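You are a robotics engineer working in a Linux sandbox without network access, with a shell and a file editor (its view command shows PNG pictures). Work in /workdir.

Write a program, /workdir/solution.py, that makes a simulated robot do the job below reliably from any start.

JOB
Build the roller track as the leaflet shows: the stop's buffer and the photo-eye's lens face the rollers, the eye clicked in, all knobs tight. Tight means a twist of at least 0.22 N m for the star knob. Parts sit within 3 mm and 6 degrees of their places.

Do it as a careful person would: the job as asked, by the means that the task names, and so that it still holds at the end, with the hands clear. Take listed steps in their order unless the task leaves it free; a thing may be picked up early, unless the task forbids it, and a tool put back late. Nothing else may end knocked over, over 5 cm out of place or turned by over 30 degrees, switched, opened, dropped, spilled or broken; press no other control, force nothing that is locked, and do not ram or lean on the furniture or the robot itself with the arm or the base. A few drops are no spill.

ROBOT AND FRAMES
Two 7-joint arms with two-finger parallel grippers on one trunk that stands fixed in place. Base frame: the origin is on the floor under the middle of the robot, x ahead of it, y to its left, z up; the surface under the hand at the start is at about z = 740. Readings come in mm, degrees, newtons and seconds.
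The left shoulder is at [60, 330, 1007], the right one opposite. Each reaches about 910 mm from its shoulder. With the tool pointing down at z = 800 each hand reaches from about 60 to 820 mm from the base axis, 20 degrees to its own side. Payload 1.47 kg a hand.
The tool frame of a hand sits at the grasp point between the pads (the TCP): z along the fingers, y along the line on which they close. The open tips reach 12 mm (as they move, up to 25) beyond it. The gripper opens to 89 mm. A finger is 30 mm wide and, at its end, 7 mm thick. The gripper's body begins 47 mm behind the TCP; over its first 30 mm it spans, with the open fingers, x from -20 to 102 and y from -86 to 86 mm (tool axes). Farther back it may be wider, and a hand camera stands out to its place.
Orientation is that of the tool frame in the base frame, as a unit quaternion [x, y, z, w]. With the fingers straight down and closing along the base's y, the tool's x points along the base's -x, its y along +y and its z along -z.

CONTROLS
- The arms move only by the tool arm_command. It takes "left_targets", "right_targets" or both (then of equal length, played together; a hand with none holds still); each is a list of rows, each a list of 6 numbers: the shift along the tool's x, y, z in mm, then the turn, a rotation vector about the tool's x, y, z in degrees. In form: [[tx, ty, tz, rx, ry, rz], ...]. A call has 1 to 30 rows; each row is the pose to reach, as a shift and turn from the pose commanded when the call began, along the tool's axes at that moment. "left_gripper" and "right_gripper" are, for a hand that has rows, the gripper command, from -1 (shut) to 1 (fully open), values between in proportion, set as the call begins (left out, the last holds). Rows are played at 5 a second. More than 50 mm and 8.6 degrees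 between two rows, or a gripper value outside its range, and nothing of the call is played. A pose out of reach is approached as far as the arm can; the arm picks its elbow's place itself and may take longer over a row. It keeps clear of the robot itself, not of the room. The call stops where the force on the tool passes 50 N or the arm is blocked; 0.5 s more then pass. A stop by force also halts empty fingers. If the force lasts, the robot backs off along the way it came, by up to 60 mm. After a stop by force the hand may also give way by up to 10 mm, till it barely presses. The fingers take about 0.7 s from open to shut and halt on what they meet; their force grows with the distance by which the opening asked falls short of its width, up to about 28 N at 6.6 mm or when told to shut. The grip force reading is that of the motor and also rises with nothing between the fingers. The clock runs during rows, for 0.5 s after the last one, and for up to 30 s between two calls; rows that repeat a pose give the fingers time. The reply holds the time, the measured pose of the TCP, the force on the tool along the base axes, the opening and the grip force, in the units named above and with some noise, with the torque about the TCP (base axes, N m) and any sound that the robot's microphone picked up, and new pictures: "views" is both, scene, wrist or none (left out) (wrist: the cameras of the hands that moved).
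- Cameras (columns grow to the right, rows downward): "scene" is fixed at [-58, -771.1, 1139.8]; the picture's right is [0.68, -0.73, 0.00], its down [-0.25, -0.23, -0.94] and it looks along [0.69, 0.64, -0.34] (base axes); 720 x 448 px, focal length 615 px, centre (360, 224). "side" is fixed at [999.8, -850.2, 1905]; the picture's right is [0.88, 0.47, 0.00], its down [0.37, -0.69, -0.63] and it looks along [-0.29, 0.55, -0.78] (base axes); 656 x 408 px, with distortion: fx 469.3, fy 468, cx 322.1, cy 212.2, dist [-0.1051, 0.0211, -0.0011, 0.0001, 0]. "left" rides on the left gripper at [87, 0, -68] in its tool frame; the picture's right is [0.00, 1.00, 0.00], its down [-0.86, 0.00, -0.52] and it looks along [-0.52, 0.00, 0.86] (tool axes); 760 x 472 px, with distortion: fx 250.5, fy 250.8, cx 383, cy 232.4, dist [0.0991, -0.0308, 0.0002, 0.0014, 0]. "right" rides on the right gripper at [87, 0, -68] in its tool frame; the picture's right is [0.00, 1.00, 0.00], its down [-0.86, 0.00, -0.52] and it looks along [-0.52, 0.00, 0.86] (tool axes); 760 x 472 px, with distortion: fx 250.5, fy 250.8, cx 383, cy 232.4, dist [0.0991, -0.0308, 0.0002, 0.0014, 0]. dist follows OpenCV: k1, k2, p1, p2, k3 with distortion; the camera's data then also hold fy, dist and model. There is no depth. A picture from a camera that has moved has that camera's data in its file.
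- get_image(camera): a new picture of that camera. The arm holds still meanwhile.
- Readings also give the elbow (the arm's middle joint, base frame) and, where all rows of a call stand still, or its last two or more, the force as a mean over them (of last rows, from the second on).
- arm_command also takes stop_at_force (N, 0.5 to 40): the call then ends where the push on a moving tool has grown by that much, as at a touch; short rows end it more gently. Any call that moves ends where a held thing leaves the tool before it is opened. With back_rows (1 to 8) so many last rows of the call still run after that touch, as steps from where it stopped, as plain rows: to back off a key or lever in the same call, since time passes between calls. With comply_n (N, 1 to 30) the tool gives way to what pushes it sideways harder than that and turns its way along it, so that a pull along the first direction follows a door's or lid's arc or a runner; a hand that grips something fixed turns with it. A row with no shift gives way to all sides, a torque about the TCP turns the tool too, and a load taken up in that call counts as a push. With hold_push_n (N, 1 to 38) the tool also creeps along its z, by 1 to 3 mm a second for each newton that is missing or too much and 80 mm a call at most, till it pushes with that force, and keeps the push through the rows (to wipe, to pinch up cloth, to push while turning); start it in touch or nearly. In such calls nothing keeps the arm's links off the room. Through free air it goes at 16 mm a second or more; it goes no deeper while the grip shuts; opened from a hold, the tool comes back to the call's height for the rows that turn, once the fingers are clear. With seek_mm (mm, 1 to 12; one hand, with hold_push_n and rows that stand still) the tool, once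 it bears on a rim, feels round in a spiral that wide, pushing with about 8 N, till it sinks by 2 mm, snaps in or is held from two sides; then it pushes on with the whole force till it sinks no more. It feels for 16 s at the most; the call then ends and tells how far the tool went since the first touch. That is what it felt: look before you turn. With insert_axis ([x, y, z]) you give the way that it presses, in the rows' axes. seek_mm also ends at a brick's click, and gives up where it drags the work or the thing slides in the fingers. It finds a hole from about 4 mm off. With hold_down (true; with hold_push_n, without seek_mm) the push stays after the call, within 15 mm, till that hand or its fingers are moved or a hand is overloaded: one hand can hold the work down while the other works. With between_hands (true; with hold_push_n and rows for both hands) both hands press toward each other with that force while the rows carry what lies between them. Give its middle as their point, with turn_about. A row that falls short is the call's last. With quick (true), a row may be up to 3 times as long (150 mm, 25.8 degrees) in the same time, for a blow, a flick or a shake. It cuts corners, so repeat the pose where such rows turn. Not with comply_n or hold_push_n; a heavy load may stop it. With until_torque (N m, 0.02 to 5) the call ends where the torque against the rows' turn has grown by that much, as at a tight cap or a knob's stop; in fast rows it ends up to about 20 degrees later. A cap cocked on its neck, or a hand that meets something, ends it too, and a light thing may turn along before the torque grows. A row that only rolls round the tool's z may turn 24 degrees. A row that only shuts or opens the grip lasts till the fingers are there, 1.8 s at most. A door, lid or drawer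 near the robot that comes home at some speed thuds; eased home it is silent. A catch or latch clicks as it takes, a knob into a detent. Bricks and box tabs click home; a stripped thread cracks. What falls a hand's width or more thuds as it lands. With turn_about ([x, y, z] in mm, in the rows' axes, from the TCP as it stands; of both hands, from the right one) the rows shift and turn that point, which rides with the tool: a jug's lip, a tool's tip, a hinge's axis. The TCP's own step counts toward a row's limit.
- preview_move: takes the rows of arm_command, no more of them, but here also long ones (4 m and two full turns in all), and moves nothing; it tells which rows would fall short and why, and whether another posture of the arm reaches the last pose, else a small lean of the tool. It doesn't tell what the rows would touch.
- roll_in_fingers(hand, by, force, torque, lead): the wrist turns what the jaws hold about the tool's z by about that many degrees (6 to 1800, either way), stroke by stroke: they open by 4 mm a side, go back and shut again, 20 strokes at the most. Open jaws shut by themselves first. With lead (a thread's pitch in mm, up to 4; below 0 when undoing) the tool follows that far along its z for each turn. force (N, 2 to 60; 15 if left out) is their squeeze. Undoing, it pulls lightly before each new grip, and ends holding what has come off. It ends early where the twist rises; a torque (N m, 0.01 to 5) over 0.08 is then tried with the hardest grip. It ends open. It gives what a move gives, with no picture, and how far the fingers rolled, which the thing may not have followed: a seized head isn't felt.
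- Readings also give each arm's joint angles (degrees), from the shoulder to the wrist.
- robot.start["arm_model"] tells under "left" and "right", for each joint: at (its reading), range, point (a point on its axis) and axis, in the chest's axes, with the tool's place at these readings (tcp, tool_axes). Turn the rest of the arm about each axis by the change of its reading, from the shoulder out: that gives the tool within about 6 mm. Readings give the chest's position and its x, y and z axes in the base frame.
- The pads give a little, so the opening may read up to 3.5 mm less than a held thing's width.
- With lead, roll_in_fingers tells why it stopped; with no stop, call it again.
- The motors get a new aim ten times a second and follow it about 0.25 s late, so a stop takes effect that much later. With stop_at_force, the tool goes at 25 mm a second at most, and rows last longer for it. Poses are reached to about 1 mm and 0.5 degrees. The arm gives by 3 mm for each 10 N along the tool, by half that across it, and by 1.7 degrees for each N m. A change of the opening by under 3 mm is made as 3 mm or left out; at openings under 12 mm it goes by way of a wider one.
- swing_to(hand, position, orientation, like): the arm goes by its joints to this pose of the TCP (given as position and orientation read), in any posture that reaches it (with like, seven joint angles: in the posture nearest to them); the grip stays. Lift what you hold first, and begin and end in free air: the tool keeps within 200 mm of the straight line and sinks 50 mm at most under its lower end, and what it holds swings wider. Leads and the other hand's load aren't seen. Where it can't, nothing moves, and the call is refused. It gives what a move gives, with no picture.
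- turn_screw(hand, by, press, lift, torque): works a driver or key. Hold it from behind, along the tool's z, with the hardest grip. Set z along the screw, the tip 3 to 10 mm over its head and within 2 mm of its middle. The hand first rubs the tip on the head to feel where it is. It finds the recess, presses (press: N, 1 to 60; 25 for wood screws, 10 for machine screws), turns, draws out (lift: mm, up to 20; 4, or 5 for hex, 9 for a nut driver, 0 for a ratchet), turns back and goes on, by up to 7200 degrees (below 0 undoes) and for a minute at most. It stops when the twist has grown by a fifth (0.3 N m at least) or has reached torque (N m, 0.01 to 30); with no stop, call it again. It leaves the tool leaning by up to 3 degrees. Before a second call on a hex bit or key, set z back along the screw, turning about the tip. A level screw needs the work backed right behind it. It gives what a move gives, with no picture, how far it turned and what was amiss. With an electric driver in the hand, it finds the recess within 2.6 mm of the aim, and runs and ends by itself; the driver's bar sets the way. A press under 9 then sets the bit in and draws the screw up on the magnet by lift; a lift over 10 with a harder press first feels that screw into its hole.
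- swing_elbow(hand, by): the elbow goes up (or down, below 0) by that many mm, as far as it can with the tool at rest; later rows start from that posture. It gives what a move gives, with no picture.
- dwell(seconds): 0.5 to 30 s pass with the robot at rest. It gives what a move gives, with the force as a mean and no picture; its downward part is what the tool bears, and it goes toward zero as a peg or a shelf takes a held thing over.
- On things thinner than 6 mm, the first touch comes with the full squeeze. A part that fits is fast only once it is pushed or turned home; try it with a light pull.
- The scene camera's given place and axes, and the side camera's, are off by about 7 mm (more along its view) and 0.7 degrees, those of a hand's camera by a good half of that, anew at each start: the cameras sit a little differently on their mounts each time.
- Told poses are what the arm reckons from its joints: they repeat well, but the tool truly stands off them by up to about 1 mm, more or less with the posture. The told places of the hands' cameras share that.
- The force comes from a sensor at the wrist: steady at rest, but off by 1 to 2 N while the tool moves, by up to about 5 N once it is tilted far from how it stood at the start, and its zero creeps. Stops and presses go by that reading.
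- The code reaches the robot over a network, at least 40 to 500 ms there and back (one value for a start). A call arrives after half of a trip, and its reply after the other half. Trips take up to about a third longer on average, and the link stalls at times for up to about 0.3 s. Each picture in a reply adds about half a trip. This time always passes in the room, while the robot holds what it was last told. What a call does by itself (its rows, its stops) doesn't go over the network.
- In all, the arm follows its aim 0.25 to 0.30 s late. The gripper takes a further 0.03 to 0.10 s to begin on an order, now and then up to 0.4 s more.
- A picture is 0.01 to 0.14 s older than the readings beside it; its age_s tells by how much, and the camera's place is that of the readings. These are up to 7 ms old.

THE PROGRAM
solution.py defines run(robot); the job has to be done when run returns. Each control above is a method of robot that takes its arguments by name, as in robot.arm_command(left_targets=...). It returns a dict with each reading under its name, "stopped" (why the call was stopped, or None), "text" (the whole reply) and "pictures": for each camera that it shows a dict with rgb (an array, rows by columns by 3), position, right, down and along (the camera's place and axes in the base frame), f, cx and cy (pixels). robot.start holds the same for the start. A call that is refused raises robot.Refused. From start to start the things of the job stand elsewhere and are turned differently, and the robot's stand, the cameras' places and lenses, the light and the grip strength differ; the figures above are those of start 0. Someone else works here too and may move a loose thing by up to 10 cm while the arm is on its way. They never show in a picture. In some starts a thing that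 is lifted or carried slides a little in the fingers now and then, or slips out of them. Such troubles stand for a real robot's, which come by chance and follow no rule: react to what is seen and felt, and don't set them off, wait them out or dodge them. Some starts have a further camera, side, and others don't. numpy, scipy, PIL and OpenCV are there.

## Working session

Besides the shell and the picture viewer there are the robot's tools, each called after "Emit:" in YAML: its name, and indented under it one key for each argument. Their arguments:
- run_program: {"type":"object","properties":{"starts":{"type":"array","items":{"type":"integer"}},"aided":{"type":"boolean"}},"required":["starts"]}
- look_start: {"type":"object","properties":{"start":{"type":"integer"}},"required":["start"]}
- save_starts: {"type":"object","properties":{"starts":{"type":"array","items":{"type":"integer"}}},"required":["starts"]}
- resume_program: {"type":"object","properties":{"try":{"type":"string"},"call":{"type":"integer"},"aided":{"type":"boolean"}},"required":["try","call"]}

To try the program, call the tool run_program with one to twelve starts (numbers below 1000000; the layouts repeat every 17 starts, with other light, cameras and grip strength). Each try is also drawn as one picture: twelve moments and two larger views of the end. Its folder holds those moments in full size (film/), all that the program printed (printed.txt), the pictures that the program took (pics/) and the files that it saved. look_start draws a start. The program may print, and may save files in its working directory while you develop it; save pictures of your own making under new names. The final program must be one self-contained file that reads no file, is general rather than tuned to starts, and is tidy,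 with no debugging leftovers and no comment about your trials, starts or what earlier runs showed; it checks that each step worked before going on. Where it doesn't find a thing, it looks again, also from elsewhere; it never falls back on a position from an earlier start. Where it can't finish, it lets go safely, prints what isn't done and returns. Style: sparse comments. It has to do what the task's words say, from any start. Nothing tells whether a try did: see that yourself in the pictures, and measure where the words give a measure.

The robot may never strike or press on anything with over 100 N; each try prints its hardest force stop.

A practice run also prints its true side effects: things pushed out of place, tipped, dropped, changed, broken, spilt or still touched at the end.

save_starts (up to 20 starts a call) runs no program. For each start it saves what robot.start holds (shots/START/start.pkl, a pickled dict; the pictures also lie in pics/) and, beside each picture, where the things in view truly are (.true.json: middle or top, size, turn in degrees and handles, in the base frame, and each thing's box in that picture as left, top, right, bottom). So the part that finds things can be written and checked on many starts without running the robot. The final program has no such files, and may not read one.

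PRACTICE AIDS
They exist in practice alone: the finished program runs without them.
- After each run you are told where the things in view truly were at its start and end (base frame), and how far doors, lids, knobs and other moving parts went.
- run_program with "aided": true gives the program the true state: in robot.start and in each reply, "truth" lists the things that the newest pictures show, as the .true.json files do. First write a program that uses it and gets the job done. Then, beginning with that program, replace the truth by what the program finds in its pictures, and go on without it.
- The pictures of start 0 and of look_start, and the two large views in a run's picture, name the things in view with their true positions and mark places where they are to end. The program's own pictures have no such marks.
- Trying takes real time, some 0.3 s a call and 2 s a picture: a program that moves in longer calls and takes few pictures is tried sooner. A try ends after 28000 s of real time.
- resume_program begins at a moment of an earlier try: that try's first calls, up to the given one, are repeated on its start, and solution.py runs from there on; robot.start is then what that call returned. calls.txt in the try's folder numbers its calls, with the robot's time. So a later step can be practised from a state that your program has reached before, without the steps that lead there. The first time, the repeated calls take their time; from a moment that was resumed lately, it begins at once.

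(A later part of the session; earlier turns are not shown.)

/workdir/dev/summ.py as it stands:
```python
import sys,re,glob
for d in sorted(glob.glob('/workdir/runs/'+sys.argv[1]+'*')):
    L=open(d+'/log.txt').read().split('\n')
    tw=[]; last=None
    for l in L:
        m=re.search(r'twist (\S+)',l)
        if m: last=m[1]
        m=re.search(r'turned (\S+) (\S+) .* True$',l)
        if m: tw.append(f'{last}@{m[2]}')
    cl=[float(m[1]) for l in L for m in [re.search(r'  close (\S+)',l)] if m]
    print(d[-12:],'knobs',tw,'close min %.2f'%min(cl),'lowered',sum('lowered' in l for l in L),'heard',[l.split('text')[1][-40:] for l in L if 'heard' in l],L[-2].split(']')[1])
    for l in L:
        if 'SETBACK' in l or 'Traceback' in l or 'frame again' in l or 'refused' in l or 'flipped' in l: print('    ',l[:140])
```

```bash
cd /workdir && ls && ls runs | tail -12 && python3 dev/summ.py 021 && wc -l src/*.py
```

```text
dev
pics
runs
shots
solution.py
src
src_012
src_013
src_017
src_020
start0
v
019_start165
019_start166
019_start167
019_start168
021_start169
021_start170
021_start171
021_start172
021_start173
021_start174
021_start175
021_start182
021_start169 knobs ['0.44@111.62', '0.47@111.62', '0.37@111.60', '0.39@111.59'] close min 0.60 lowered 23 heard [' heard: snap']  end cpu 74.01 rss 311
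021_start170 knobs ['0.34@111.62', '0.37@111.62', '0.35@111.62', '0.44@111.61'] close min 0.57 lowered 30 heard [' heard: snap']  end cpu 68.39 rss 282
     [189 406] SETBACK the spacer is no longer between the fingers
021_start171 knobs ['0.39@111.63', '0.38@111.62', '0.40@111.61', '0.38@111.62'] close min 0.47 lowered 21 heard [' heard: snap']  end cpu 72.20 rss 281
021_start172 knobs ['0.43@111.61', '0.40@111.62', '0.43@111.61', '0.32@111.59'] close min 0.60 lowered 18 heard [' heard: snap']  end cpu 64.61 rss 281
021_start173 knobs ['0.42@111.70', '0.45@111.66', '0.32@111.63', '0.34@111.63'] close min 0.50 lowered 19 heard [' heard: snap']  end cpu 68.26 rss 280
021_start174 knobs ['0.44@111.61', '0.36@111.61', '0.41@111.61', '0.43@111.62'] close min 0.52 lowered 18 heard [' heard: snap']  end cpu 77.35 rss 311
021_start175 knobs ['0.50@111.61', '0.31@111.62', '0.42@111.63', '0.37@111.60'] close min 0.51 lowered 20 heard [' heard: snap']  end cpu 66.38 rss 282
021_start182 knobs ['0.54@111.62', '0.38@111.62', '0.38@111.62', '0.50@111.62'] close min 0.00 lowered 22 heard [' heard: snap']  end cpu 74.28 rss 282
     [151 322] SETBACK the fingers missed the photo-eye
  101 src/a_geometry.py
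  331 src/b_parts.py
  407 src/c_vision.py
  180 src/d_arm.py
  117 src/e_plan.py
  733 src/f_job.py
 1869 total
```

```bash
cd /workdir && cat src/a_geometry.py src/b_parts.py
```

```text
"""Builds the roller track with two arms, guided by the hand cameras and the wrist forces.

Lengths are in mm, angles in degrees, and poses are 4 x 4 matrices in the base frame.
"""
from collections import namedtuple
from contextlib import suppress
from functools import lru_cache
from itertools import product

import cv2
import numpy as np
from scipy.spatial.distance import cdist
from scipy.spatial.transform import Rotation

BENCH = 740.0
X, Y, Z = np.eye(3)
DOWN = np.diag([-1.0, 1.0, -1.0, 1.0])


class Setback(Exception):
    """A step did not work and may be tried again."""


# ---------------------------------------------------------------- poses

def shift(*offset):
    pose = np.eye(4)
    pose[:3, 3] = np.hstack(offset)
    return pose


def turn(rotvec):
    pose = np.eye(4)
    pose[:3, :3] = Rotation.from_rotvec(rotvec, degrees=True).as_matrix()
    return pose


def rotvec_of(pose):
    return Rotation.from_matrix(pose[:3, :3]).as_rotvec(degrees=True)


def about(point, motion):
    return shift(point) @ motion @ shift(-np.asarray(point))


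def inv(pose):
    return np.linalg.inv(pose)


def apply(pose, points):
    return points @ pose[:3, :3].T + pose[:3, 3]


def norm(v):
    return np.linalg.norm(v, axis=-1)


def unit(v):
    return v / np.maximum(norm(v), 1e-9)[..., None]


def dot(a, b):
    return np.sum(a * b, axis=-1)


def wrap(angle):
    return (angle + 180) % 360 - 180


def bearing(v):
    return np.degrees(np.arctan2(v[..., 1], v[..., 0]))


def angle_about(axis, a, b):
    return np.degrees(np.arctan2(dot(np.cross(a, b), axis), dot(a, b)))


def tilt_between(a, b):
    """The smallest rotation vector that takes direction a to direction b."""
    axis = unit(np.cross(a, b))
    return axis * angle_about(axis, a, b)


def lean_and_yaw(tool):
    lean = tilt_between(-Z, tool[:3, 2])
    return lean, bearing((turn(-lean) @ tool @ DOWN)[:3, 0])


def tool_pose(position, yaw, lean=0.0):
    """The camera looks along yaw and rises as the tool leans."""
    return shift(position) @ turn(Z * yaw) @ turn(Y * lean) @ DOWN


def raised(pose, height):
    return shift(0, 0, height) @ pose


def blend(a, b, share):
    return shift((b - a)[:3, 3] * share) @ a @ turn(rotvec_of(inv(a) @ b) * share)


# ---------------------------------------------------------------- shapes

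def spread(a, b, step):
    count = max(1, int(6 * np.sqrt(norm(b - a)) / step))
    return a + np.outer((np.arange(count) + 0.5) / count, b - a), np.tile(unit(b - a), (count, 1))


def circle(centre, axis, radius, count):
    angle = np.arange(count)[:, None] * 2 * np.pi / count
    a, b = np.roll(axis, 1), np.roll(axis, 2)
    return centre + radius * (np.cos(angle) * a + np.sin(angle) * b), np.cos(angle) * b - np.sin(angle) * a


class Shape:
    """Boxes and round rods, with points along the edges that a camera can see."""

    def __init__(self, step=3.0):
        self.step = step
        self.boxes, self.rods, self.solids, self.edges = [], [], [], []

    def line(self, a, b):
        self.edges.append(spread(np.array(a, float), np.array(b, float), self.step))

    def ring(self, centre, axis, radius):
        self.edges.append(circle(np.array(centre), axis, radius, max(10, int(6.3 * radius / self.step))))

    def box(self, xs, ys, zs, outlined=True):
        corners = np.array(list(product(xs, ys, zs)), float)
        self.boxes.append((corners.min(0), corners.max(0)))
        sides = [(a, b) for a, b in product(corners, corners) if np.sum(a != b) == 1 and np.sum(b - a) > 0]
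        self.solids.append(np.vstack([corners] + [np.linspace(a, b, int(norm(b - a) / 15) + 2)[1:-1] for a, b in sides]))
        if outlined:
            for a, b in sides:
                self.line(a, b)

    def rod(self, centre, axis, radius, span, rims=(0, 1), outlined=True):
        ends = [np.array(centre) + axis * t for t in span]
        self.rods.append((ends, axis, radius, outlined))
        stations = np.linspace(*ends, int((span[1] - span[0]) / 20) + 2)
        self.solids.append(np.vstack([circle(station, axis, radius, 16)[0] for station in stations]))
        for i in rims:
            self.ring(ends[i], axis, radius)

    def cloud(self):
        return np.vstack(self.solids)

    def outline(self, eye):
        edges = list(self.edges)
        for (a, b), axis, radius, outlined in self.rods:
            toward = (eye - a) * (1 - axis)
            if outlined and norm(toward) > 1.05 * radius:
                share = radius / norm(toward)
                for side in (-1, 1):
                    rim = radius * (share * unit(toward) + side * np.sqrt(1 - share ** 2) * np.cross(axis, unit(toward)))
                    edges.append(spread(a + rim, b + rim, self.step))
        return np.vstack([e[0] for e in edges]), np.vstack([e[1] for e in edges])

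    def hides(self, points, eye, margin):
        """Which points the shape, grown by the margin, hides from the eye."""
        ray = eye - points
        ray[np.abs(ray) < 1e-6] = 1e-6
        hidden = np.zeros(len(points), bool)
        for low, high in self.boxes:
            a, b = (low - margin - points) / ray, (high + margin - points) / ray
            hidden |= np.maximum(np.minimum(a, b).max(1), 0) < np.maximum(a, b).min(1)
        for (low, high), axis, radius, _ in self.rods:
            start, way = (points - low) * (1 - axis), ray * (1 - axis)
            middle = -dot(start, way) / dot(way, way)
            half = np.sqrt(np.maximum(middle ** 2 - (dot(start, start) - (radius + margin) ** 2) / dot(way, way), 0))
            a, b = ((low - points) @ axis - margin) / (ray @ axis), ((high - points) @ axis + margin) / (ray @ axis)
            hidden |= (np.maximum(np.maximum(middle - half, np.minimum(a, b)), 0)
                       < np.minimum(middle + half, np.maximum(a, b)))
        return hidden


def tip_length(width):
    """How far the fingertips reach beyond the tool's centre."""
    return np.sqrt(55 ** 2 - (width / 2 - 8.9) ** 2) - 31.0


def hand_shape(width):
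    """The parts of the hand that its own camera sees."""
    shape, tip, inner = Shape(), tip_length(width), width / 2
    for side in (-1, 1):
        shape.box((-15, 15), (side * inner, side * (inner + 7)), (tip - 14, tip), False)
        shape.box((-15, 15), (side * inner, side * (inner + 12)), (tip - 38, tip - 14), False)
        shape.box((-16, 16), (side * (inner + 2), side * (inner + 22)), (tip - 56, tip - 38), False)
        shape.box((-18, 18), (side * max(inner / 2, 8), side * (inner + 38)), (-100, tip - 56), False)
    shape.box((-20, 56), (-36, 36), (-100, -59), False)
    return shape


# Along the track x runs toward the stop and y toward the photo-eye; z is up from the bench.
SLOTS, STOP_SLOT = (-140.0, -80.0, -20.0, 40.0, 100.0), 152.0
STUDS = ((-110.0, 90.0), (70.0, 90.0), (-110.0, -90.0), (70.0, -90.0))
PLATE_TOP, STUD_TOP = 61.8, 125.0
SOCKET, SOCKET_FLOOR, SOCKET_TOP = (118.0, 126.8), 50.5, 60.5


def frame_shape():
    shape = Shape(4.0)
    notches = [(x, 4.4, 12.1) for x in SLOTS] + [(STOP_SLOT, 5.4, 23.0)]
    for side in (-1, 1):
        ys, left = (side * 80.1, side * 100.2), -170.0
        profile = [(left, 6.8), (left, PLATE_TOP)]
        for x, half, depth in notches:
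            shape.box((left, x - half), ys, (6.8, PLATE_TOP), False)
            shape.box((x - half - 1, x + half + 1), ys, (6.8, PLATE_TOP - depth), False)
            profile += [(x - half, PLATE_TOP), (x - half, PLATE_TOP - depth),
                        (x + half, PLATE_TOP - depth), (x + half, PLATE_TOP)]
            left = x + half
        shape.box((left, 170), ys, (6.8, PLATE_TOP), False)
        profile += [(170, PLATE_TOP), (170, 6.8)]
        for (x, z), (next_x, next_z) in zip(profile, profile[1:] + profile[:1]):
            shape.line((x, ys[0], z), (x, ys[1], z))
            for y in ys:
                shape.line((x, y, z), (next_x, y, next_z))
    for x, y in STUDS:
        shape.rod((x, y, 0), Z, 3.6, (PLATE_TOP, 112), ())
        shape.rod((x, y, 0), Z, 4.0, (112, STUD_TOP), (1,))
    for x, _ in STUDS[:2]:
        shape.box((x - 12, x + 12), (-80, 80), (8, 22.7))
    x, y = SOCKET
    shape.box((x - 14, x + 14), (100, y + 19), (40, SOCKET_TOP), False)
    return shape


def roller_shape():
    shape = Shape()
    shape.rod((0, 0, 0), Y, 19.05, (-75.1, 75.1))
    shape.rod((0, 0, 0), Y, 15.6, (-78.5, 78.5), (0, 1), False)
    shape.rod((0, 0, 0), Y, 3.5, (-98.8, -78.5), (0,))
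    shape.rod((0, 0, 0), Y, 3.5, (78.5, 98.8), (1,))
    return shape


def stop_shape():
    shape = Shape()
    shape.box((-9, 9), (-78.5, 78.5), (0, 66))
    shape.box((-14.8, -9), (-67.5, 67.5), (46.5, 63.8))
    for side in (-1, 1):
        shape.box((-5, 5), (side * 78.5, side * 100), (13.2, 50.2))
    return shape


def eye_shape():
    shape = Shape(2.0)
    shape.box((-10, 10), (-15, 15), (0, 46))
    return shape


def spacer_shape():
    shape = Shape(1.5)
    shape.rod((0, 0, 0), Z, 10.0, (-16, 16))
    for z in (-16, 16):
        shape.ring((0, 0, z), Z, 4.2)
    return shape


def rail_shape():
    shape = Shape()
    shape.box((-135, 135), (-13, 13), (-9, 9))
    for x, z in product((-90, 90), (-9, 9)):
        shape.edges.append(circle(np.array([x, 0, z]), Z, 4.25, 24))
    return shape


def knob_shape():
    shape = Shape(1.5)
    shape.rod((0, 0, 0), Z, 10.7, (0, 11.8))
    shape.rod((0, 0, 0), Z, 14.6, (16.5, 29.6), (), False)
    angle = np.arange(70) * 2 * np.pi / 70
    rim = (17.9 + 1.8 * np.cos(7 * angle))[:, None] * circle(0, Z, 1, 70)[0]
    for z, scale in ((17.5, 1), (27, 1), (30, 0.86)):
        shape.edges.append((scale * rim + Z * z, unit(np.roll(rim, -1, 0) - np.roll(rim, 1, 0))))
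    for lobe in unit(rim[::10]):
        shape.rod(16 * lobe, Z, 3.5, (17.5, 27), (), False)
    return shape


def rack_shape():
    shape = Shape(6.0)
    shape.box((-150, 150), (-81, 81), (0, 6))
    for side in (-1, 1):
        shape.box((-150, 150), (side * 81, side * 93), (0, 36))
    return shape


def leaflet_shape():
    shape = Shape(6.0)
    shape.box((0, 200), (-210, 210), (0, 6), False)
    for step in range(10):
        shape.box((15 * step + 7, 160), (-210, 210), (6 + 26 * step, 32 + 26 * step), False)
    shape.line((0, -210, 6), (0, 210, 6))
    for y in (-210, 210):
        shape.line((0, y, 6), (149, y, 263))
    return shape


# ---------------------------------------------------------------- parts

# Where on the pads a part is taken: offset across the finger, depth from its tip, and cost.
PAD_SPOTS = ((0, 19, 0.0), (0, 13, 0.3), (0, 8, 1.0), (0, 4, 2.0), (0, 1.5, 3.5), (8, 11, 1.8), (8, 5, 2.7), (-8, 5, 2.7))
LEANS = (-30, -15, 0, 8, 15, 22, 30, 37, 45, 52, 60)


def grasps(point, yaws, width, best_lean=0, leans=(-15, 45), cost=0.0, turned=(0, 0, 0), centre=(0, 0, 0)):
    """Tool poses in a part's frame: from above it, leaning about the line on which the fingers close."""
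    return [(about(centre, turn(turned)) @ tool_pose(point, yaw, lean) @ shift(x, 0, depth - tip_length(width)), width,
             cost + extra + ((lean - best_lean) / 28) ** 2 + max(-lean, 0) / 30)
            for yaw, lean, (x, depth, extra) in product(yaws, LEANS, PAD_SPOTS) if leans[0] <= lean <= leans[1]]


class Kind:
    """A sort of thing on the bench.

    rests: the ways it may lie, the usual one first. twins: turns that leave it the same.
    yaws: the range in which to look for it. guesses and phases: placings and spins that its colours cannot tell apart.
    marks: dark spots that tell its flips apart. entry: the height over its seat at which it first
    meets the frame. caught: the height from which it would drop into its seat.
    brink: a tilt from which it falls the right way up."""

    def __init__(self, name, count, shape, colour, rests=((0, 0, 0),), holds=(), twins=(np.eye(4),), axis=None,
                 yaws=(0, 180), guesses=(np.eye(4),), phases=(0,), height=None, marks=(), flips=(),
                 entry=0, caught=0, brink=None):
        self.name, self.count, self.shape, self.colour = name, count, shape, colour
        self.axis, self.yaws, self.guesses, self.height, self.marks = axis, yaws, guesses, height, marks
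        self.phases, self.entry, self.caught = phases, entry, caught
        self.cloud = shape.cloud()
        self.middle = (self.cloud.min(0) + self.cloud.max(0)) / 2
        size = np.ptp(self.cloud, axis=0)
        self.length = (size > 150) * (size == size.max()) * 1.0
        self.rests = [self.resting(turn(rest)) for rest in rests]
        self.brink = brink and self.resting(turn(brink))
        self.twins, self.flips = (np.array([about(self.middle * Z, t) for t in turns]) for turns in (twins, flips))
        self.grasps, self.widths, self.costs = map(np.array, zip(*holds)) if holds else ([], [], [])

    def resting(self, pose):
        """The pose, shifted onto the bench at the origin."""
        return shift(-apply(pose, self.middle)[:2], BENCH - apply(pose, self.cloud)[:, 2].min()) @ pose


def is_upright(kind, pose):
    """Whether the part is round and its axis plumb."""
    return kind.axis is not None and abs(pose[2, :3] @ kind.axis) > 0.99


def spins(axis, step, flips=(0,)):
    return [turn(X * flip) @ turn(axis * angle) for flip in flips for angle in range(0, 360, step)]


def roller_kind(name, count, colour):
    holds = [g for y in (0, -20, 20, -48, 48) for g in grasps((0, y, 2), [90], 38, 12, cost=y ** 2 / 160)]
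    kind = Kind(name, count, roller_shape(), colour, holds=holds, twins=spins(Y, 10, (0, 180)), axis=Y, entry=24, caught=7,
                guesses=[shift(x, 0, 0) for x in (0, -14, 14)])
    kind.rests.append(raised(kind.rests[0], 11))
    return kind


def stop_grasps():
    holds = [g for y in (0, -25, 25) for g in grasps((-2.9, y, 55), (90, 270), 23.8, 10, cost=abs(y) / 8)]
    for side in (-1, 1):
        for y in (0, -30, 30):
            holds += grasps((0, y, 36), (90, 270), 68, 20, (-30, 60), 2 + abs(y) / 15, Y * 90 * side, (0, 0, 33))
        for y, angle in product((-92, 92), (76, 90, 104)):
            holds += grasps((0, y, 33), (90, 270), 37.5, 0, (0, 15), 12, Y * angle * side, (0, 0, 31.7))
    return holds


def eye_grasps():
    holds = grasps((0, 0, 36), (90, 270), 20, 15)
    for x in (0, -3, 3):
        holds += grasps((x, 0, 36), (0, 180), 30, 15, (-30, 60), abs(x) / 6)
    for angle, (yaws, width) in product((-90, 90), (((0, 180), 30), ((90, 270), 46))):
        holds += grasps((0, 0, 26), yaws, width, 0, (0, 60), 0, Y * angle, (0, 0, 23))
    for angle in (-90, 90):
        holds += grasps((0, 0, 30), (90, 270), 20, 0, (0, 60), 0, X * angle, (0, 0, 25))
    return holds


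FRAME = Kind("track frame", 1, frame_shape(), "blue", yaws=(-180, 0), height=PLATE_TOP,
             guesses=[turn(Z * yaw) @ shift(x, 0, 0) for yaw in (0, 180) for x in (0, -60, 60)])
FRAME.rests = [shift(0, 0, BENCH)]
# Most of the frame's edges also fit when it is taken end for end, or one slot along.
FRAME_LOOKALIKES = [about(X * SLOTS[2], turn(Z * yaw)) @ shift(x, 0, 0) for yaw in (0, 180) for x in (0, -60, 60)]
RACK = Kind("roller rack", 1, rack_shape(), "wood")
LEAFLET = Kind("leaflet", 1, leaflet_shape(), "pale", yaws=(-40, 40), height=20,
               guesses=[shift(12, y, 0) for y in range(-100, 101, 25)])
STEEL, RUBBER = roller_kind("steel roller", 4, "grey"), roller_kind("rubber roller", 1, "red")
STOP = Kind("end stop", 1, stop_shape(), "yellow", [(0, 0, 0), (0, 90, 0), (0, -83, 0), (90, 0, 0), (-90, 0, 0)],
            stop_grasps(), entry=36, caught=10, guesses=spins(Z, 180), flips=spins(Z, 180),
            marks=[((-14.8, y, 55), (-9, y, 28), -X, (0, 12, 4), 1.0) for y in (-40, 0, 40)])
EYE = Kind("photo-eye", 1, eye_shape(), "orange", [(0, 90, 0), (0, 0, 0), (90, 0, 0)], eye_grasps(), entry=10, caught=6.5,
           flips=spins(Z, 180, (0, 180)),
           marks=[((0, -15, 33.7), (0, -15, 12.3), -Y, (3, 0, 4), 1.0), ((0, -5.5, 46), (0, 10.5, 46), Z, (0.8, 0.8, 0), 0.7)])
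SPACER = Kind("spacer", 4, spacer_shape(), "grey", [(0, 0, 0), (90, 0, 0)], axis=Z, entry=63, caught=20,
              twins=spins(Z, 15, (0, 180)),
              holds=grasps((0, 0, 8), [0], 20, 20, (-30, 60)) + grasps((0, 0, 3), [0], 32, 0, (0, 30), 1, X * 90))
RAIL = Kind("guide rail", 2, rail_shape(), "pale", [(0, 0, 0), (90, 0, 0)], entry=31, caught=10, brink=(44, 0, 0),
            twins=spins(Z, 180, (0, 180)),
            holds=[g for x in (0, -20, 20) for g in grasps((x, 0, 2.5), [0], 26, 8, cost=abs(x) / 8)]
            + grasps((0, 0, 5), [0], 18, 0, (0, 30), 0, X * 90))
KNOB = Kind("star knob", 4, knob_shape(), "dark", [(0, 0, 0), (0, 90, 0), (0, 63, 0), (180, 0, 0)], axis=Z,
            entry=5.8, caught=3, twins=spins(Z, 15), phases=(0, 17, 34),
            holds=grasps((0, 0, 22), [0], 37.3, 8, (-30, 60))
            + grasps((0, 0, 19), [0], 37.3, 8, (-30, 60), 0, Y * 180, (0, 0, 19)))
PARTS = (RUBBER, STEEL, STOP, RAIL, EYE, KNOB, SPACER)

KNOB_START, KNOB_TIGHT = 119.2, 112.0
STEPS = ([(RUBBER if x == SLOTS[1] else STEEL, shift(x, 0, 53.3)) for x in SLOTS[::-1]]
         + [(STOP, shift(STOP_SLOT, 0, 25.7)), (EYE, shift(SOCKET, SOCKET_FLOOR))]
         + [(SPACER, shift(stud, 78)) for stud in STUDS]
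         + [(RAIL, shift(-20, y, 103)) for y in (90, -90)]
         + [(KNOB, shift(stud, KNOB_START)) for stud in STUDS])


class Body:
    """step and seat: where it is mounted, if it is; wariness: extra cost of grasps that went wrong."""

    def __init__(self, kind, pose):
        self.kind, self.pose = kind, pose
        self.step, self.seat, self.oriented = None, None, not kind.marks
        self.wariness = np.zeros((2, len(kind.grasps)))

    def middle(self):
        return apply(self.pose, self.kind.middle)

    def toppled(self):
        return self.kind is not EYE and (self.pose @ self.kind.twins)[:, 2, 2].max() < 0.9
```

```bash
cd /workdir && cat src/c_vision.py
```

```text
# ---------------------------------------------------------------- pictures

CAMERA_PLACE = np.array([87.0, 0.0, -68.0])
COLOURS = {
    "bench": lambda g, b, light: (np.abs(g) < 0.08) & (np.abs(b) < 0.05),
    "blue": lambda g, b, light: b > 0.28,
    "red": lambda g, b, light: (g < -0.7) & (b > -0.14),
    "yellow": lambda g, b, light: (g > -0.55) & (b < -0.5),
    "orange": lambda g, b, light: (g < -0.48) & (b < -0.1) & (light - g > 0.8),
    "wood": lambda g, b, light: (g < -0.36) & (g > -0.85) & (b < -0.05) & (b > -0.6),
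    "grey": lambda g, b, light: (g > -0.42) & (b > -0.03) & (b < 0.28) & (b - 0.5 * g > 0.075),
    "pale": lambda g, b, light: (g > -0.42) & (g < -0.12) & (np.abs(b - 0.05) < 0.18) & (light > 0.12),
    "dark": lambda g, b, light: (g > -0.42) & (b > 0) & (b < 0.28) & (b - 0.5 * g > 0.11) & (light < 0.4),
}
FLOOR_COLOURS = ("grey", "pale", "dark")
USUAL_BENCH = np.array([0.31, -0.03, 4.7])


def paint(canvas, points, value):
    cv2.fillConvexPoly(canvas, cv2.convexHull(np.round(points * 4).astype(np.int32)), value, shift=2)


def grown(image, radius):
    return cv2.dilate(image, cv2.getStructuringElement(cv2.MORPH_ELLIPSE, (2 * radius + 1,) * 2))


def sample(image, points, method=cv2.INTER_NEAREST):
    points = np.atleast_3d(points.T).T.astype(np.float32)
    return cv2.remap(image, points[..., 0], points[..., 1], method)


class View:
    """One picture of a hand camera, freed of its distortion."""

    def __init__(self, arm, picture):
        self.arm, self.tool, self.width = arm, arm.pose, arm.width
        self.told = shift(apply(arm.pose, CAMERA_PLACE))
        self.told[:3, :3] = np.c_[picture["right"], picture["down"], picture["along"]]
        f, cx, cy = picture["f"], picture["cx"], picture["cy"]
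        lens = np.array([[f, 0, cx], [0, picture.get("fy", f), cy], [0, 0, 1]])
        self.lens = np.array([[1.06 * f, 0, cx], [0, 1.06 * f, cy], [0, 0, 1]])
        rows, columns = picture["rgb"].shape[:2]
        us, vs = cv2.initUndistortRectifyMap(lens, np.array(picture.get("dist", np.zeros(5))), None,
                                             self.lens, (columns, rows), cv2.CV_32F)
        self.rgb = cv2.remap(picture["rgb"], us, vs, cv2.INTER_CUBIC)
        self.inside = (us > 2) & (us < columns - 3) & (vs > 2) & (vs < rows - 3)
        self.inside[[0, 1, -2, -1]] = self.inside[:, [0, 1, -2, -1]] = False
        self.place(10)
        self.tones, self.masks = self.against_bench(), {}
        self.glare, self.gain = self.rgb.max(2) > 248, max(np.exp(USUAL_BENCH[2] - arm.bench_tone[2]), 1)

    def place(self, margin=4):
        """Takes over the arm's camera calibration and masks out the hand."""
        self.pose = self.told @ self.arm.mount
        hand = self.silhouette(hand_shape(self.width).solids, self.tool)
        self.open = (self.inside & (grown(hand, margin) == 0)).astype(np.uint8)

    def against_bench(self):
        """Greenness, blueness and brightness of each pixel, compared with the bench top."""
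        red, green, blue = cv2.split(np.log(cv2.GaussianBlur(self.rgb.astype(np.float32), (0, 0), 0.8) + 4))
        tones = np.stack([green - red, blue - green, np.maximum(np.maximum(red, green), blue)], axis=-1)
        bench = (tones[..., 0] > 0.17) & (np.abs(tones[..., 1] + 0.04) < 0.1) & (self.open > 0)
        if bench.sum() > 5000:
            self.arm.bench_tone = np.median(tones[bench], axis=0)
        return (tones - self.arm.bench_tone).astype(np.float16)

    def coloured(self, colour):
        if colour not in self.masks:
            self.masks[colour] = COLOURS[colour](*np.moveaxis(self.tones.astype(np.float32), -1, 0)).astype(np.uint8)
        return self.masks[colour]

    def project(self, points):
        local = (points - self.pose[:3, 3]) @ self.pose[:3, :3]
        return (local / np.maximum(local[..., 2:], 1)) @ self.lens[:2].T

    def sees(self, points):
        return sample(self.open, self.project(points))[0] > 0

    def silhouette(self, solids, pose):
        canvas = np.zeros(self.inside.shape, np.uint8)
        for solid in solids:
            points = apply(pose, solid)
            points = points[(points - self.pose[:3, 3]) @ self.pose[:3, 2] > 8]
            if len(points) > 2:
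                paint(canvas, self.project(points), 1)
        return canvas

    def visible_edges(self, body, others):
        eye = self.pose[:3, 3]
        own_eye = apply(inv(body.pose), eye)
        points, tangents = body.kind.shape.outline(own_eye)
        shown = self.sees(apply(body.pose, points))
        shown[shown] = ~body.kind.shape.hides(points[shown], own_eye, -0.3)
        points, tangents = apply(body.pose, points[shown]), tangents[shown] @ body.pose[:3, :3].T
        across = np.cross(unit(points - eye), tangents)
        shown = norm(across) > 0.35
        for other in others:
            if other is not body and shown.any():
                back = inv(other.pose)
                shown[shown] = ~other.kind.shape.hides(apply(back, points[shown]), apply(back, eye), 1.2)
        return points[shown], tangents[shown], unit(across[shown])

    def is_screened(self, body, others):
        return 2 * len(self.visible_edges(body, others)[0]) < len(self.visible_edges(body, [])[0])

    def match(self, body, others, reach):
        """Model edge points, their pixel gradients, and the offset and strength of the nearest image edge."""
        points, tangents, across = self.visible_edges(body, others)
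        if not len(points):
            return points, across, np.zeros(0), np.zeros(0)
        pixels = self.project(points)
        along = unit(self.project(points + 0.1 * tangents) - pixels)
        normal = along[:, ::-1] * [-1, 1]
        gradient = across * dot(self.project(points + 0.1 * across) - pixels, normal)[:, None] * 10
        steps = np.arange(-reach - 1.5, reach + 1.6, 0.5)
        line = pixels[:, None] + steps[:, None] * normal[:, None]
        profile = sum(sample(self.rgb, line + k * along[:, None], cv2.INTER_LINEAR).astype(np.float32)
                      for k in (-1, 0, 1)) / 3
        edge = self.gain * norm(profile[:, 2:] - profile[:, :-2])
        peak = (edge[:, 1:-1] >= edge[:, 2:]) & (edge[:, 1:-1] >= edge[:, :-2])
        merit = np.sqrt(edge[:, 1:-1]) * peak * np.exp(-0.5 * (steps[2:-2] / (0.6 * reach)) ** 2)
        if reach > 4:
            own = sample(self.coloured(body.kind.colour), line).astype(np.float32)
            merit *= 0.4 + np.abs(cv2.Sobel(cv2.blur(own, (5, 1)), -1, 1, 0, ksize=1))[:, 2:-2] * 2.5
        best = merit.argmax(1)
        before, top, after = (edge[np.arange(len(best)), best + k] for k in range(3))
        offset = steps[2:-2][best] + 0.25 * (before - after) / np.minimum(before - 2 * top + after, -1e-3)
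        return points, gradient, np.clip(offset, -reach, reach), np.clip((top - 4) / 8, 0, 1) * (merit.max(1) > 0)


def motion_columns(points, gradient, centre, axes):
    return np.c_[gradient @ axes, np.radians(np.cross(points - centre, gradient)) @ axes]


def robust_step(jacobian, offset, weight, sigma, so_far, reach):
    step = np.zeros(len(sigma))
    for _ in range(6):
        w = 0.5 * weight / (1 + ((offset - jacobian @ step) / (0.25 * reach)) ** 2)
        step = np.linalg.solve(jacobian.T @ (jacobian * w[:, None]) + np.diag(1 / sigma ** 2),
                               jacobian.T @ (w * offset) - so_far / sigma ** 2)
    return step


def fit(body, views, others, sigma, reaches=(6, 4, 2.5, 2), axes=np.eye(3)):
    """Moves the body onto the image edges; gives the share of its edge points found there."""
    so_far, score = np.zeros(6), 0.0
    for reach in reaches:
        points, gradient, offset, weight = map(np.concatenate, zip(*[v.match(body, others, reach) for v in views]))
        if len(points) < 12:
            return 0.0
        centre = body.middle()
        jacobian = motion_columns(points, gradient, centre, axes)
        trust = min(1.0, 40 * len(views) / len(points))
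        step = robust_step(jacobian, offset, trust * weight, np.array(sigma, float), so_far, reach)
        so_far += step
        body.pose = shift(axes @ step[:3]) @ about(centre, turn(axes @ step[3:])) @ body.pose
        score = np.sum(weight * np.exp(-0.5 * (offset - jacobian @ step) ** 2)) / max(len(points), 30)
    return score


def levelled(pose):
    return shift(pose[:2, 3], BENCH) @ turn(Z * bearing(pose[:, 0]))


def uncalibrate(views):
    for view in views:
        view.arm.mount = np.eye(4)
        view.place(10)


def calibrate(frame, views):
    """Finds the frame and the true mounting of the cameras together."""
    uncalibrate(views)
    arms = list(dict.fromkeys(view.arm for view in views))
    frame.pose = levelled(frame.pose)
    first = 6 + 6 * len(arms)
    sigma = np.r_[20, 20, 0.05, 0.005, 0.005, 5, np.tile([8, 8, 8, 0.7, 0.7, 0.7], len(arms)), [0.4] * 3 * len(views)]
    total = np.zeros(len(sigma))
    for reach in (14, 10, 7, 4, 2.5, 2):
        rows = []
        for i, view in enumerate(views):
            points, gradient, offset, weight = view.match(frame, [], reach)
            jacobian, column = np.zeros((len(points), len(sigma))), 6 + 6 * arms.index(view.arm)
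            jacobian[:, :6] = motion_columns(points, gradient, frame.pose[:3, 3], np.eye(3))
            jacobian[:, column:column + 6] = -motion_columns(points, gradient, view.pose[:3, 3], view.pose[:3, :3])
            jacobian[:, first + 3 * i:first + 3 * i + 3] = -gradient
            rows.append((jacobian, offset, weight))
        jacobian, offset, weight = map(np.concatenate, zip(*rows))
        step = robust_step(jacobian, offset, weight, sigma, total, reach)
        total += step
        frame.pose = shift(step[:3]) @ about(frame.pose[:3, 3], turn(step[3:6])) @ frame.pose
        for arm, change in zip(arms, step[6:first].reshape(-1, 6)):
            arm.mount = arm.mount @ shift(change[:3]) @ turn(change[3:])
        for view, slack in zip(views, total[first:].reshape(-1, 3)):
            view.pose = shift(slack) @ view.told @ view.arm.mount
    log("calibrated", total[6:first], np.std(total[first:].reshape(-1, 3), 0))  # dev
    for view in views:
        view.place()
    return np.mean(weight * np.exp(-0.5 * (offset - jacobian @ step) ** 2))


# ---------------------------------------------------------------- finding things

WORK_AREA = (np.array([210.0, -720.0]), np.array([1110.0, 720.0]))
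CELL = 3.0


def plan_view(views, masks, area, height):
    """From +1 where the views show the mask at that height to -1 where they show something else."""
    xs, ys = np.meshgrid(*[np.arange(low, high, CELL) for low, high in zip(*area)])
    points = np.stack([xs, ys, np.full(xs.shape, height)], axis=-1)
    total, weights = np.zeros(xs.shape), np.full(xs.shape, 0.02)
    for view, mask in zip(views, masks):
        ray = unit(points - view.pose[:3, 3])
        value = sample(mask, view.project(points), cv2.INTER_LINEAR)
        weight = ray[..., 2] ** 2 * (ray @ view.pose[:3, 2] > 0.2)
        total += weight * value
        weights += weight * np.abs(value)
    return (total / weights).astype(np.float32)


def stencil(kind, pose, height):
    """+1 spread over the part's section at that height and -1 over a band around it."""
    half = int(norm(apply(pose, kind.cloud)[:, :2]).max() / CELL) + 5
    inside = np.zeros((2 * half + 1,) * 2, np.uint8)
    for solid in kind.shape.solids:
        points = apply(pose, solid)
        if points[:, 2].min() < height < points[:, 2].max():
            paint(inside, points[:, :2] / CELL + half, 1)
    band = grown(inside, 3) - grown(inside, 1)
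    return (inside / max(inside.sum(), 1) - band / max(band.sum(), 1)).astype(np.float32)


def hunches(kind, rest, views, masks, area):
    """Placings of the resting part at which the colours suggest it."""
    points = apply(rest, kind.cloud)
    low = points[:, 2].min()
    levels = [low + share * (kind.height or np.ptp(points[:, 2])) for share in (0.25, 0.88)]
    plans = [plan_view(views, masks, area, level) for level in levels]
    step = np.clip(400 / np.ptp(points[:, :2], axis=0).max(), 2, 15)
    yaws = [0] if is_upright(kind, rest) else np.arange(*(kind.yaws if rest[2, 2] > 0.8 else (0, 360)), step)
    best, best_yaw = np.full(plans[0].shape, -1.0, np.float32), np.zeros(plans[0].shape)
    for yaw in yaws:
        response = sum(cv2.filter2D(plan, -1, stencil(kind, turn(Z * yaw) @ rest, level),
                                    borderType=cv2.BORDER_CONSTANT) for plan, level in zip(plans, levels)) / 4
        best_yaw[response > best] = yaw
        best = np.maximum(best, response)
    rows, columns = np.nonzero((best == grown(best, 5)) & (best > 0.16))
    return [(best[r, c], shift(area[0] + CELL * np.array([c, r]), 0) @ turn(Z * best_yaw[r, c]))
            for r, c in sorted(zip(rows, columns), key=lambda cell: -best[cell])[:20]]


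def nearest_views(views, point, count=4):
    seeing = [view for view in views if view.sees(point + 12 * np.array([X, Y, -X, -Y])).sum() > 1]
    return sorted(seeing, key=lambda view: norm(view.pose[:3, 3] - point))[:count]


def around(point, radius):
    return point[:2] - radius, point[:2] + radius


def frame_hunches(views, area=WORK_AREA):
    places = hunches(FRAME, FRAME.rests[0], views, colour_masks(FRAME, views), area)
    return [place @ guess @ FRAME.rests[0] for _, place in places[:1] for guess in FRAME.guesses]


def resting_slack(kind=None):
    return [8, 8, 3, 1.5, 1.5, 8] if kind in (STEEL, RUBBER) else [8, 8, 0.2, 0.1, 0.1, 10]


def colour_masks(kind, views, known=(), bench=None):
    """+1 for the part's colour, -1 for others, and 0 in glare, on the hand, on known things and off the bench."""
    masks = []
    for view in views:
        free = view.open * (1 if bench is None else view.silhouette([bench], np.eye(4)))
        for body in known:
            if body.kind is not RACK:
                free[view.silhouette(body.kind.shape.solids, body.pose) > 0] = 0
        masks.append(np.where(view.coloured(kind.colour), 1, view.glare - 1.0).astype(np.float32) * free)
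    return masks


def coverage(body, views, masks):
    """The share of the body's silhouettes that has its colour, less what spills over."""
    covered = area = 0.0
    for view, mask in zip(views, masks):
        inside = view.silhouette(body.kind.shape.solids, body.pose) * view.open
        covered += np.sum(mask * inside) - np.sum(mask[grown(inside, 7) > grown(inside, 1)] > 0)
        area += inside.sum()
    return covered / max(area, 1)


def best_covers(body, views, masks):
    """The placings round about a body at which it best covers its colour."""
    kind, middle = body.kind, body.middle()
    yaws = [0] if kind.length.any() or is_upright(kind, body.pose) else range(0, 360, 30)
    bodies = [Body(kind, shift(x, y, 0) @ about(middle, turn(Z * yaw)) @ body.pose)
              for x, y, yaw in product((0, -6, 6), (0, -6, 6), yaws)]
    return sorted(bodies, key=lambda other: -coverage(other, views, masks))[:1 + len(yaws) // 2]


def find(kind, views, known, bench, wanted, area=WORK_AREA, rests=None, slack=None, thorough=False):
    """The most likely bodies of a kind among what the known ones leave unexplained."""
    masks, candidates = colour_masks(kind, views, known, bench if kind.colour in FLOOR_COLOURS else None), []
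    large, slack = kind not in PARTS, slack or resting_slack(kind)
    for rest in rests or kind.rests:
        places = [(hunch, place) for hunch, place in hunches(kind, rest, views, masks, area)
                  if not any(overlap(Body(kind, place @ rest), other) for other in known)]
        for hunch, place in places[:wanted + 3]:
            near = views if large else nearest_views(views, apply(place @ rest, kind.middle))
            if near:
                bodies = [Body(kind, place @ guess @ rest) for guess in kind.guesses]
                near_masks = [masks[views.index(view)] for view in near]
                if thorough:
                    bodies += best_covers(bodies[0], near, near_masks)
                scores = [fit(body, near, known, slack, (20, 12, 6, 3)) if large else refit(body, near, known, slack)
                          for body in bodies]
                body, score = bodies[np.argmax(scores)], max(scores)
                if thorough:
                    hunch = coverage(body, near, near_masks)
                log("   ?", kind.name, body.middle(), "up", body.pose[2, 2], "hunch", hunch, "fit", score)  # dev
                if score > np.clip(0.85 - hunch, 0.42, 0.78):
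                    candidates.append((score + 0.5 * hunch, body))
    found = []
    for _, body in sorted(candidates, key=lambda c: -c[0]):
        if len(found) < wanted and not any(overlap(body, other) for other in known + found):
            found.append(body)
    return found


def refit(body, views, others, sigma, axes=np.eye(3), reaches=(10, 6, 4, 2.5, 2), slides=(0, -9, 9)):
    """As fit, but from several beginnings; a round part keeps its spin."""
    kind, start, middle, trials = body.kind, body.pose, body.middle(), []
    for phase, slide in product(kind.phases, slides if kind.length.any() else (0,)):
        body.pose = start @ turn(Z * phase) @ shift(slide * kind.length)
        trials.append((fit(body, views, others, sigma, reaches, axes), body.pose))
    score, body.pose = max(trials, key=lambda trial: trial[0])
    if kind.axis is not None:
        tilt = tilt_between(start[:3, :3] @ kind.axis, body.pose[:3, :3] @ kind.axis)
        body.pose = shift(body.middle() - middle) @ about(middle, turn(tilt)) @ start
    body.pose = raised(body.pose, max(BENCH - apply(body.pose, kind.cloud)[:, 2].min(), 0))
    return score


def fit_in_hand(body, view, pad):
    """Finds a held part: it may sit firm, have sunk, or have slewed about the pads as well."""
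    kind, nominal, closing = body.kind, body.pose, view.tool[:3, 1]
    level = unit(np.cross(closing, Z))
    axes, spin = np.c_[level, closing, np.cross(level, closing)], 12 if kind is KNOB else 0.5
    tries = [(0, 0, 0, (1, 0.5, 1.2, 0.4, 1.5, spin), 0)]
    tries += [(0, drop, 0, (0.9, 0.5, 4, 0.4, 1.5, spin), 0.04) for drop in (3, 8, 14)]
    tries += [(along, drop, angle, (4, 0.5, 4, 0.5, 6, spin), 0.1) for along, drop, angle in
              product((0, -8, 8) if kind.length.any() else (0,), (0, 6, 12), (0, -9, 9, -20, 20, -32, 32))]
    best, expected = (-np.inf, 0, nominal), len(view.visible_edges(body, [])[0])
    for along, drop, angle, slack, handicap in tries:
        if best[0] > 0.86 - handicap:
            break
        body.pose = start = shift(axes @ [along, 0, -drop]) @ about(pad, turn(closing * angle)) @ nominal
        score = refit(body, [view], [], slack, axes, (8, 4, 2.5, 2), (0,))
        moved = np.r_[(body.middle() - apply(start, kind.middle)) @ axes, rotvec_of(body.pose @ inv(start)) @ axes]
        shown = min(len(view.visible_edges(body, [])[0]) / max(expected, 1), 1)
        merit = score - 0.4 * (1 - shown) - handicap - abs(angle) / 400 - 0.015 * np.sum((moved / slack) ** 2)
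        best = max(best, (merit, score, body.pose), key=lambda trial: trial[0])
        log("   ? hand", (along, drop, angle), score, merit, moved)  # dev
    body.pose = best[2]
    return best[1]


def bench_outline(views):
    plan = plan_view(views, [(view.coloured("bench") * 2.0 - 1).astype(np.float32) * view.open for view in views],
                     WORK_AREA, BENCH)
    rows, columns = np.nonzero(cv2.erode((plan > 0.5).astype(np.uint8), np.ones((7, 7))))
    corners = cv2.convexHull(np.float32(WORK_AREA[0] + CELL * np.c_[columns, rows]))[:, 0]
    corners = np.c_[corners, np.full(len(corners), BENCH)]
    return np.linspace(corners, np.roll(corners, 1, 0), 60).reshape(-1, 3)


def overlap(a, b):
    local = apply(inv(b.pose), a.middle())
    return any(np.all((local > solid.min(0) - 4) & (local < solid.max(0) + 4)) for solid in b.kind.shape.solids)


def orient(body, views, others):
    """Flips the model so that its dark marks lie where they are seen; tells if that is sure."""
    options = []
    for flip in body.kind.flips:
        pose, support = body.pose @ flip, 0.0
        for (spot, plain, normal, size, dark), view in product(body.kind.marks, views):
            patch = np.array(list(product((-1, 0, 1), repeat=3))) * size
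            points = apply(pose, np.vstack([spot + patch, plain + patch]))
            camera = view.pose[:3, 3]
            facing = unit(camera - points[13]) @ pose[:3, :3] @ normal
            sharp = facing * min(max(size), 4) ** 0.5 * 250 / norm(camera - points[13])
            if sharp > 0.55 and view.sees(points).all() and not any(
                    b.kind.shape.hides(apply(inv(b.pose), points), apply(inv(b.pose), camera), 1).any()
                    for b in others if b is not body):
                green = sample(view.rgb, view.project(points), cv2.INTER_LINEAR)[0, :, 1] + 4.0
                contrast = np.log(green[27:].mean() / green[:27].mean()) / dark
                support += min(sharp, 1.5) * (np.clip(contrast, -0.5, 1) - 0.35)
        options.append((support, pose))
    options.sort(key=lambda option: -option[0])
    log("  support", body.kind.name, np.array([o[0] for o in options]), rotvec_of(inv(body.pose) @ options[0][1]).round())  # dev
    lead = options[0][0] - options[1][0]
    if lead > 0:
        body.pose = options[0][1]
    return lead > 0.4 and (options[0][0] > 0.3 or len(options) == 2)
```

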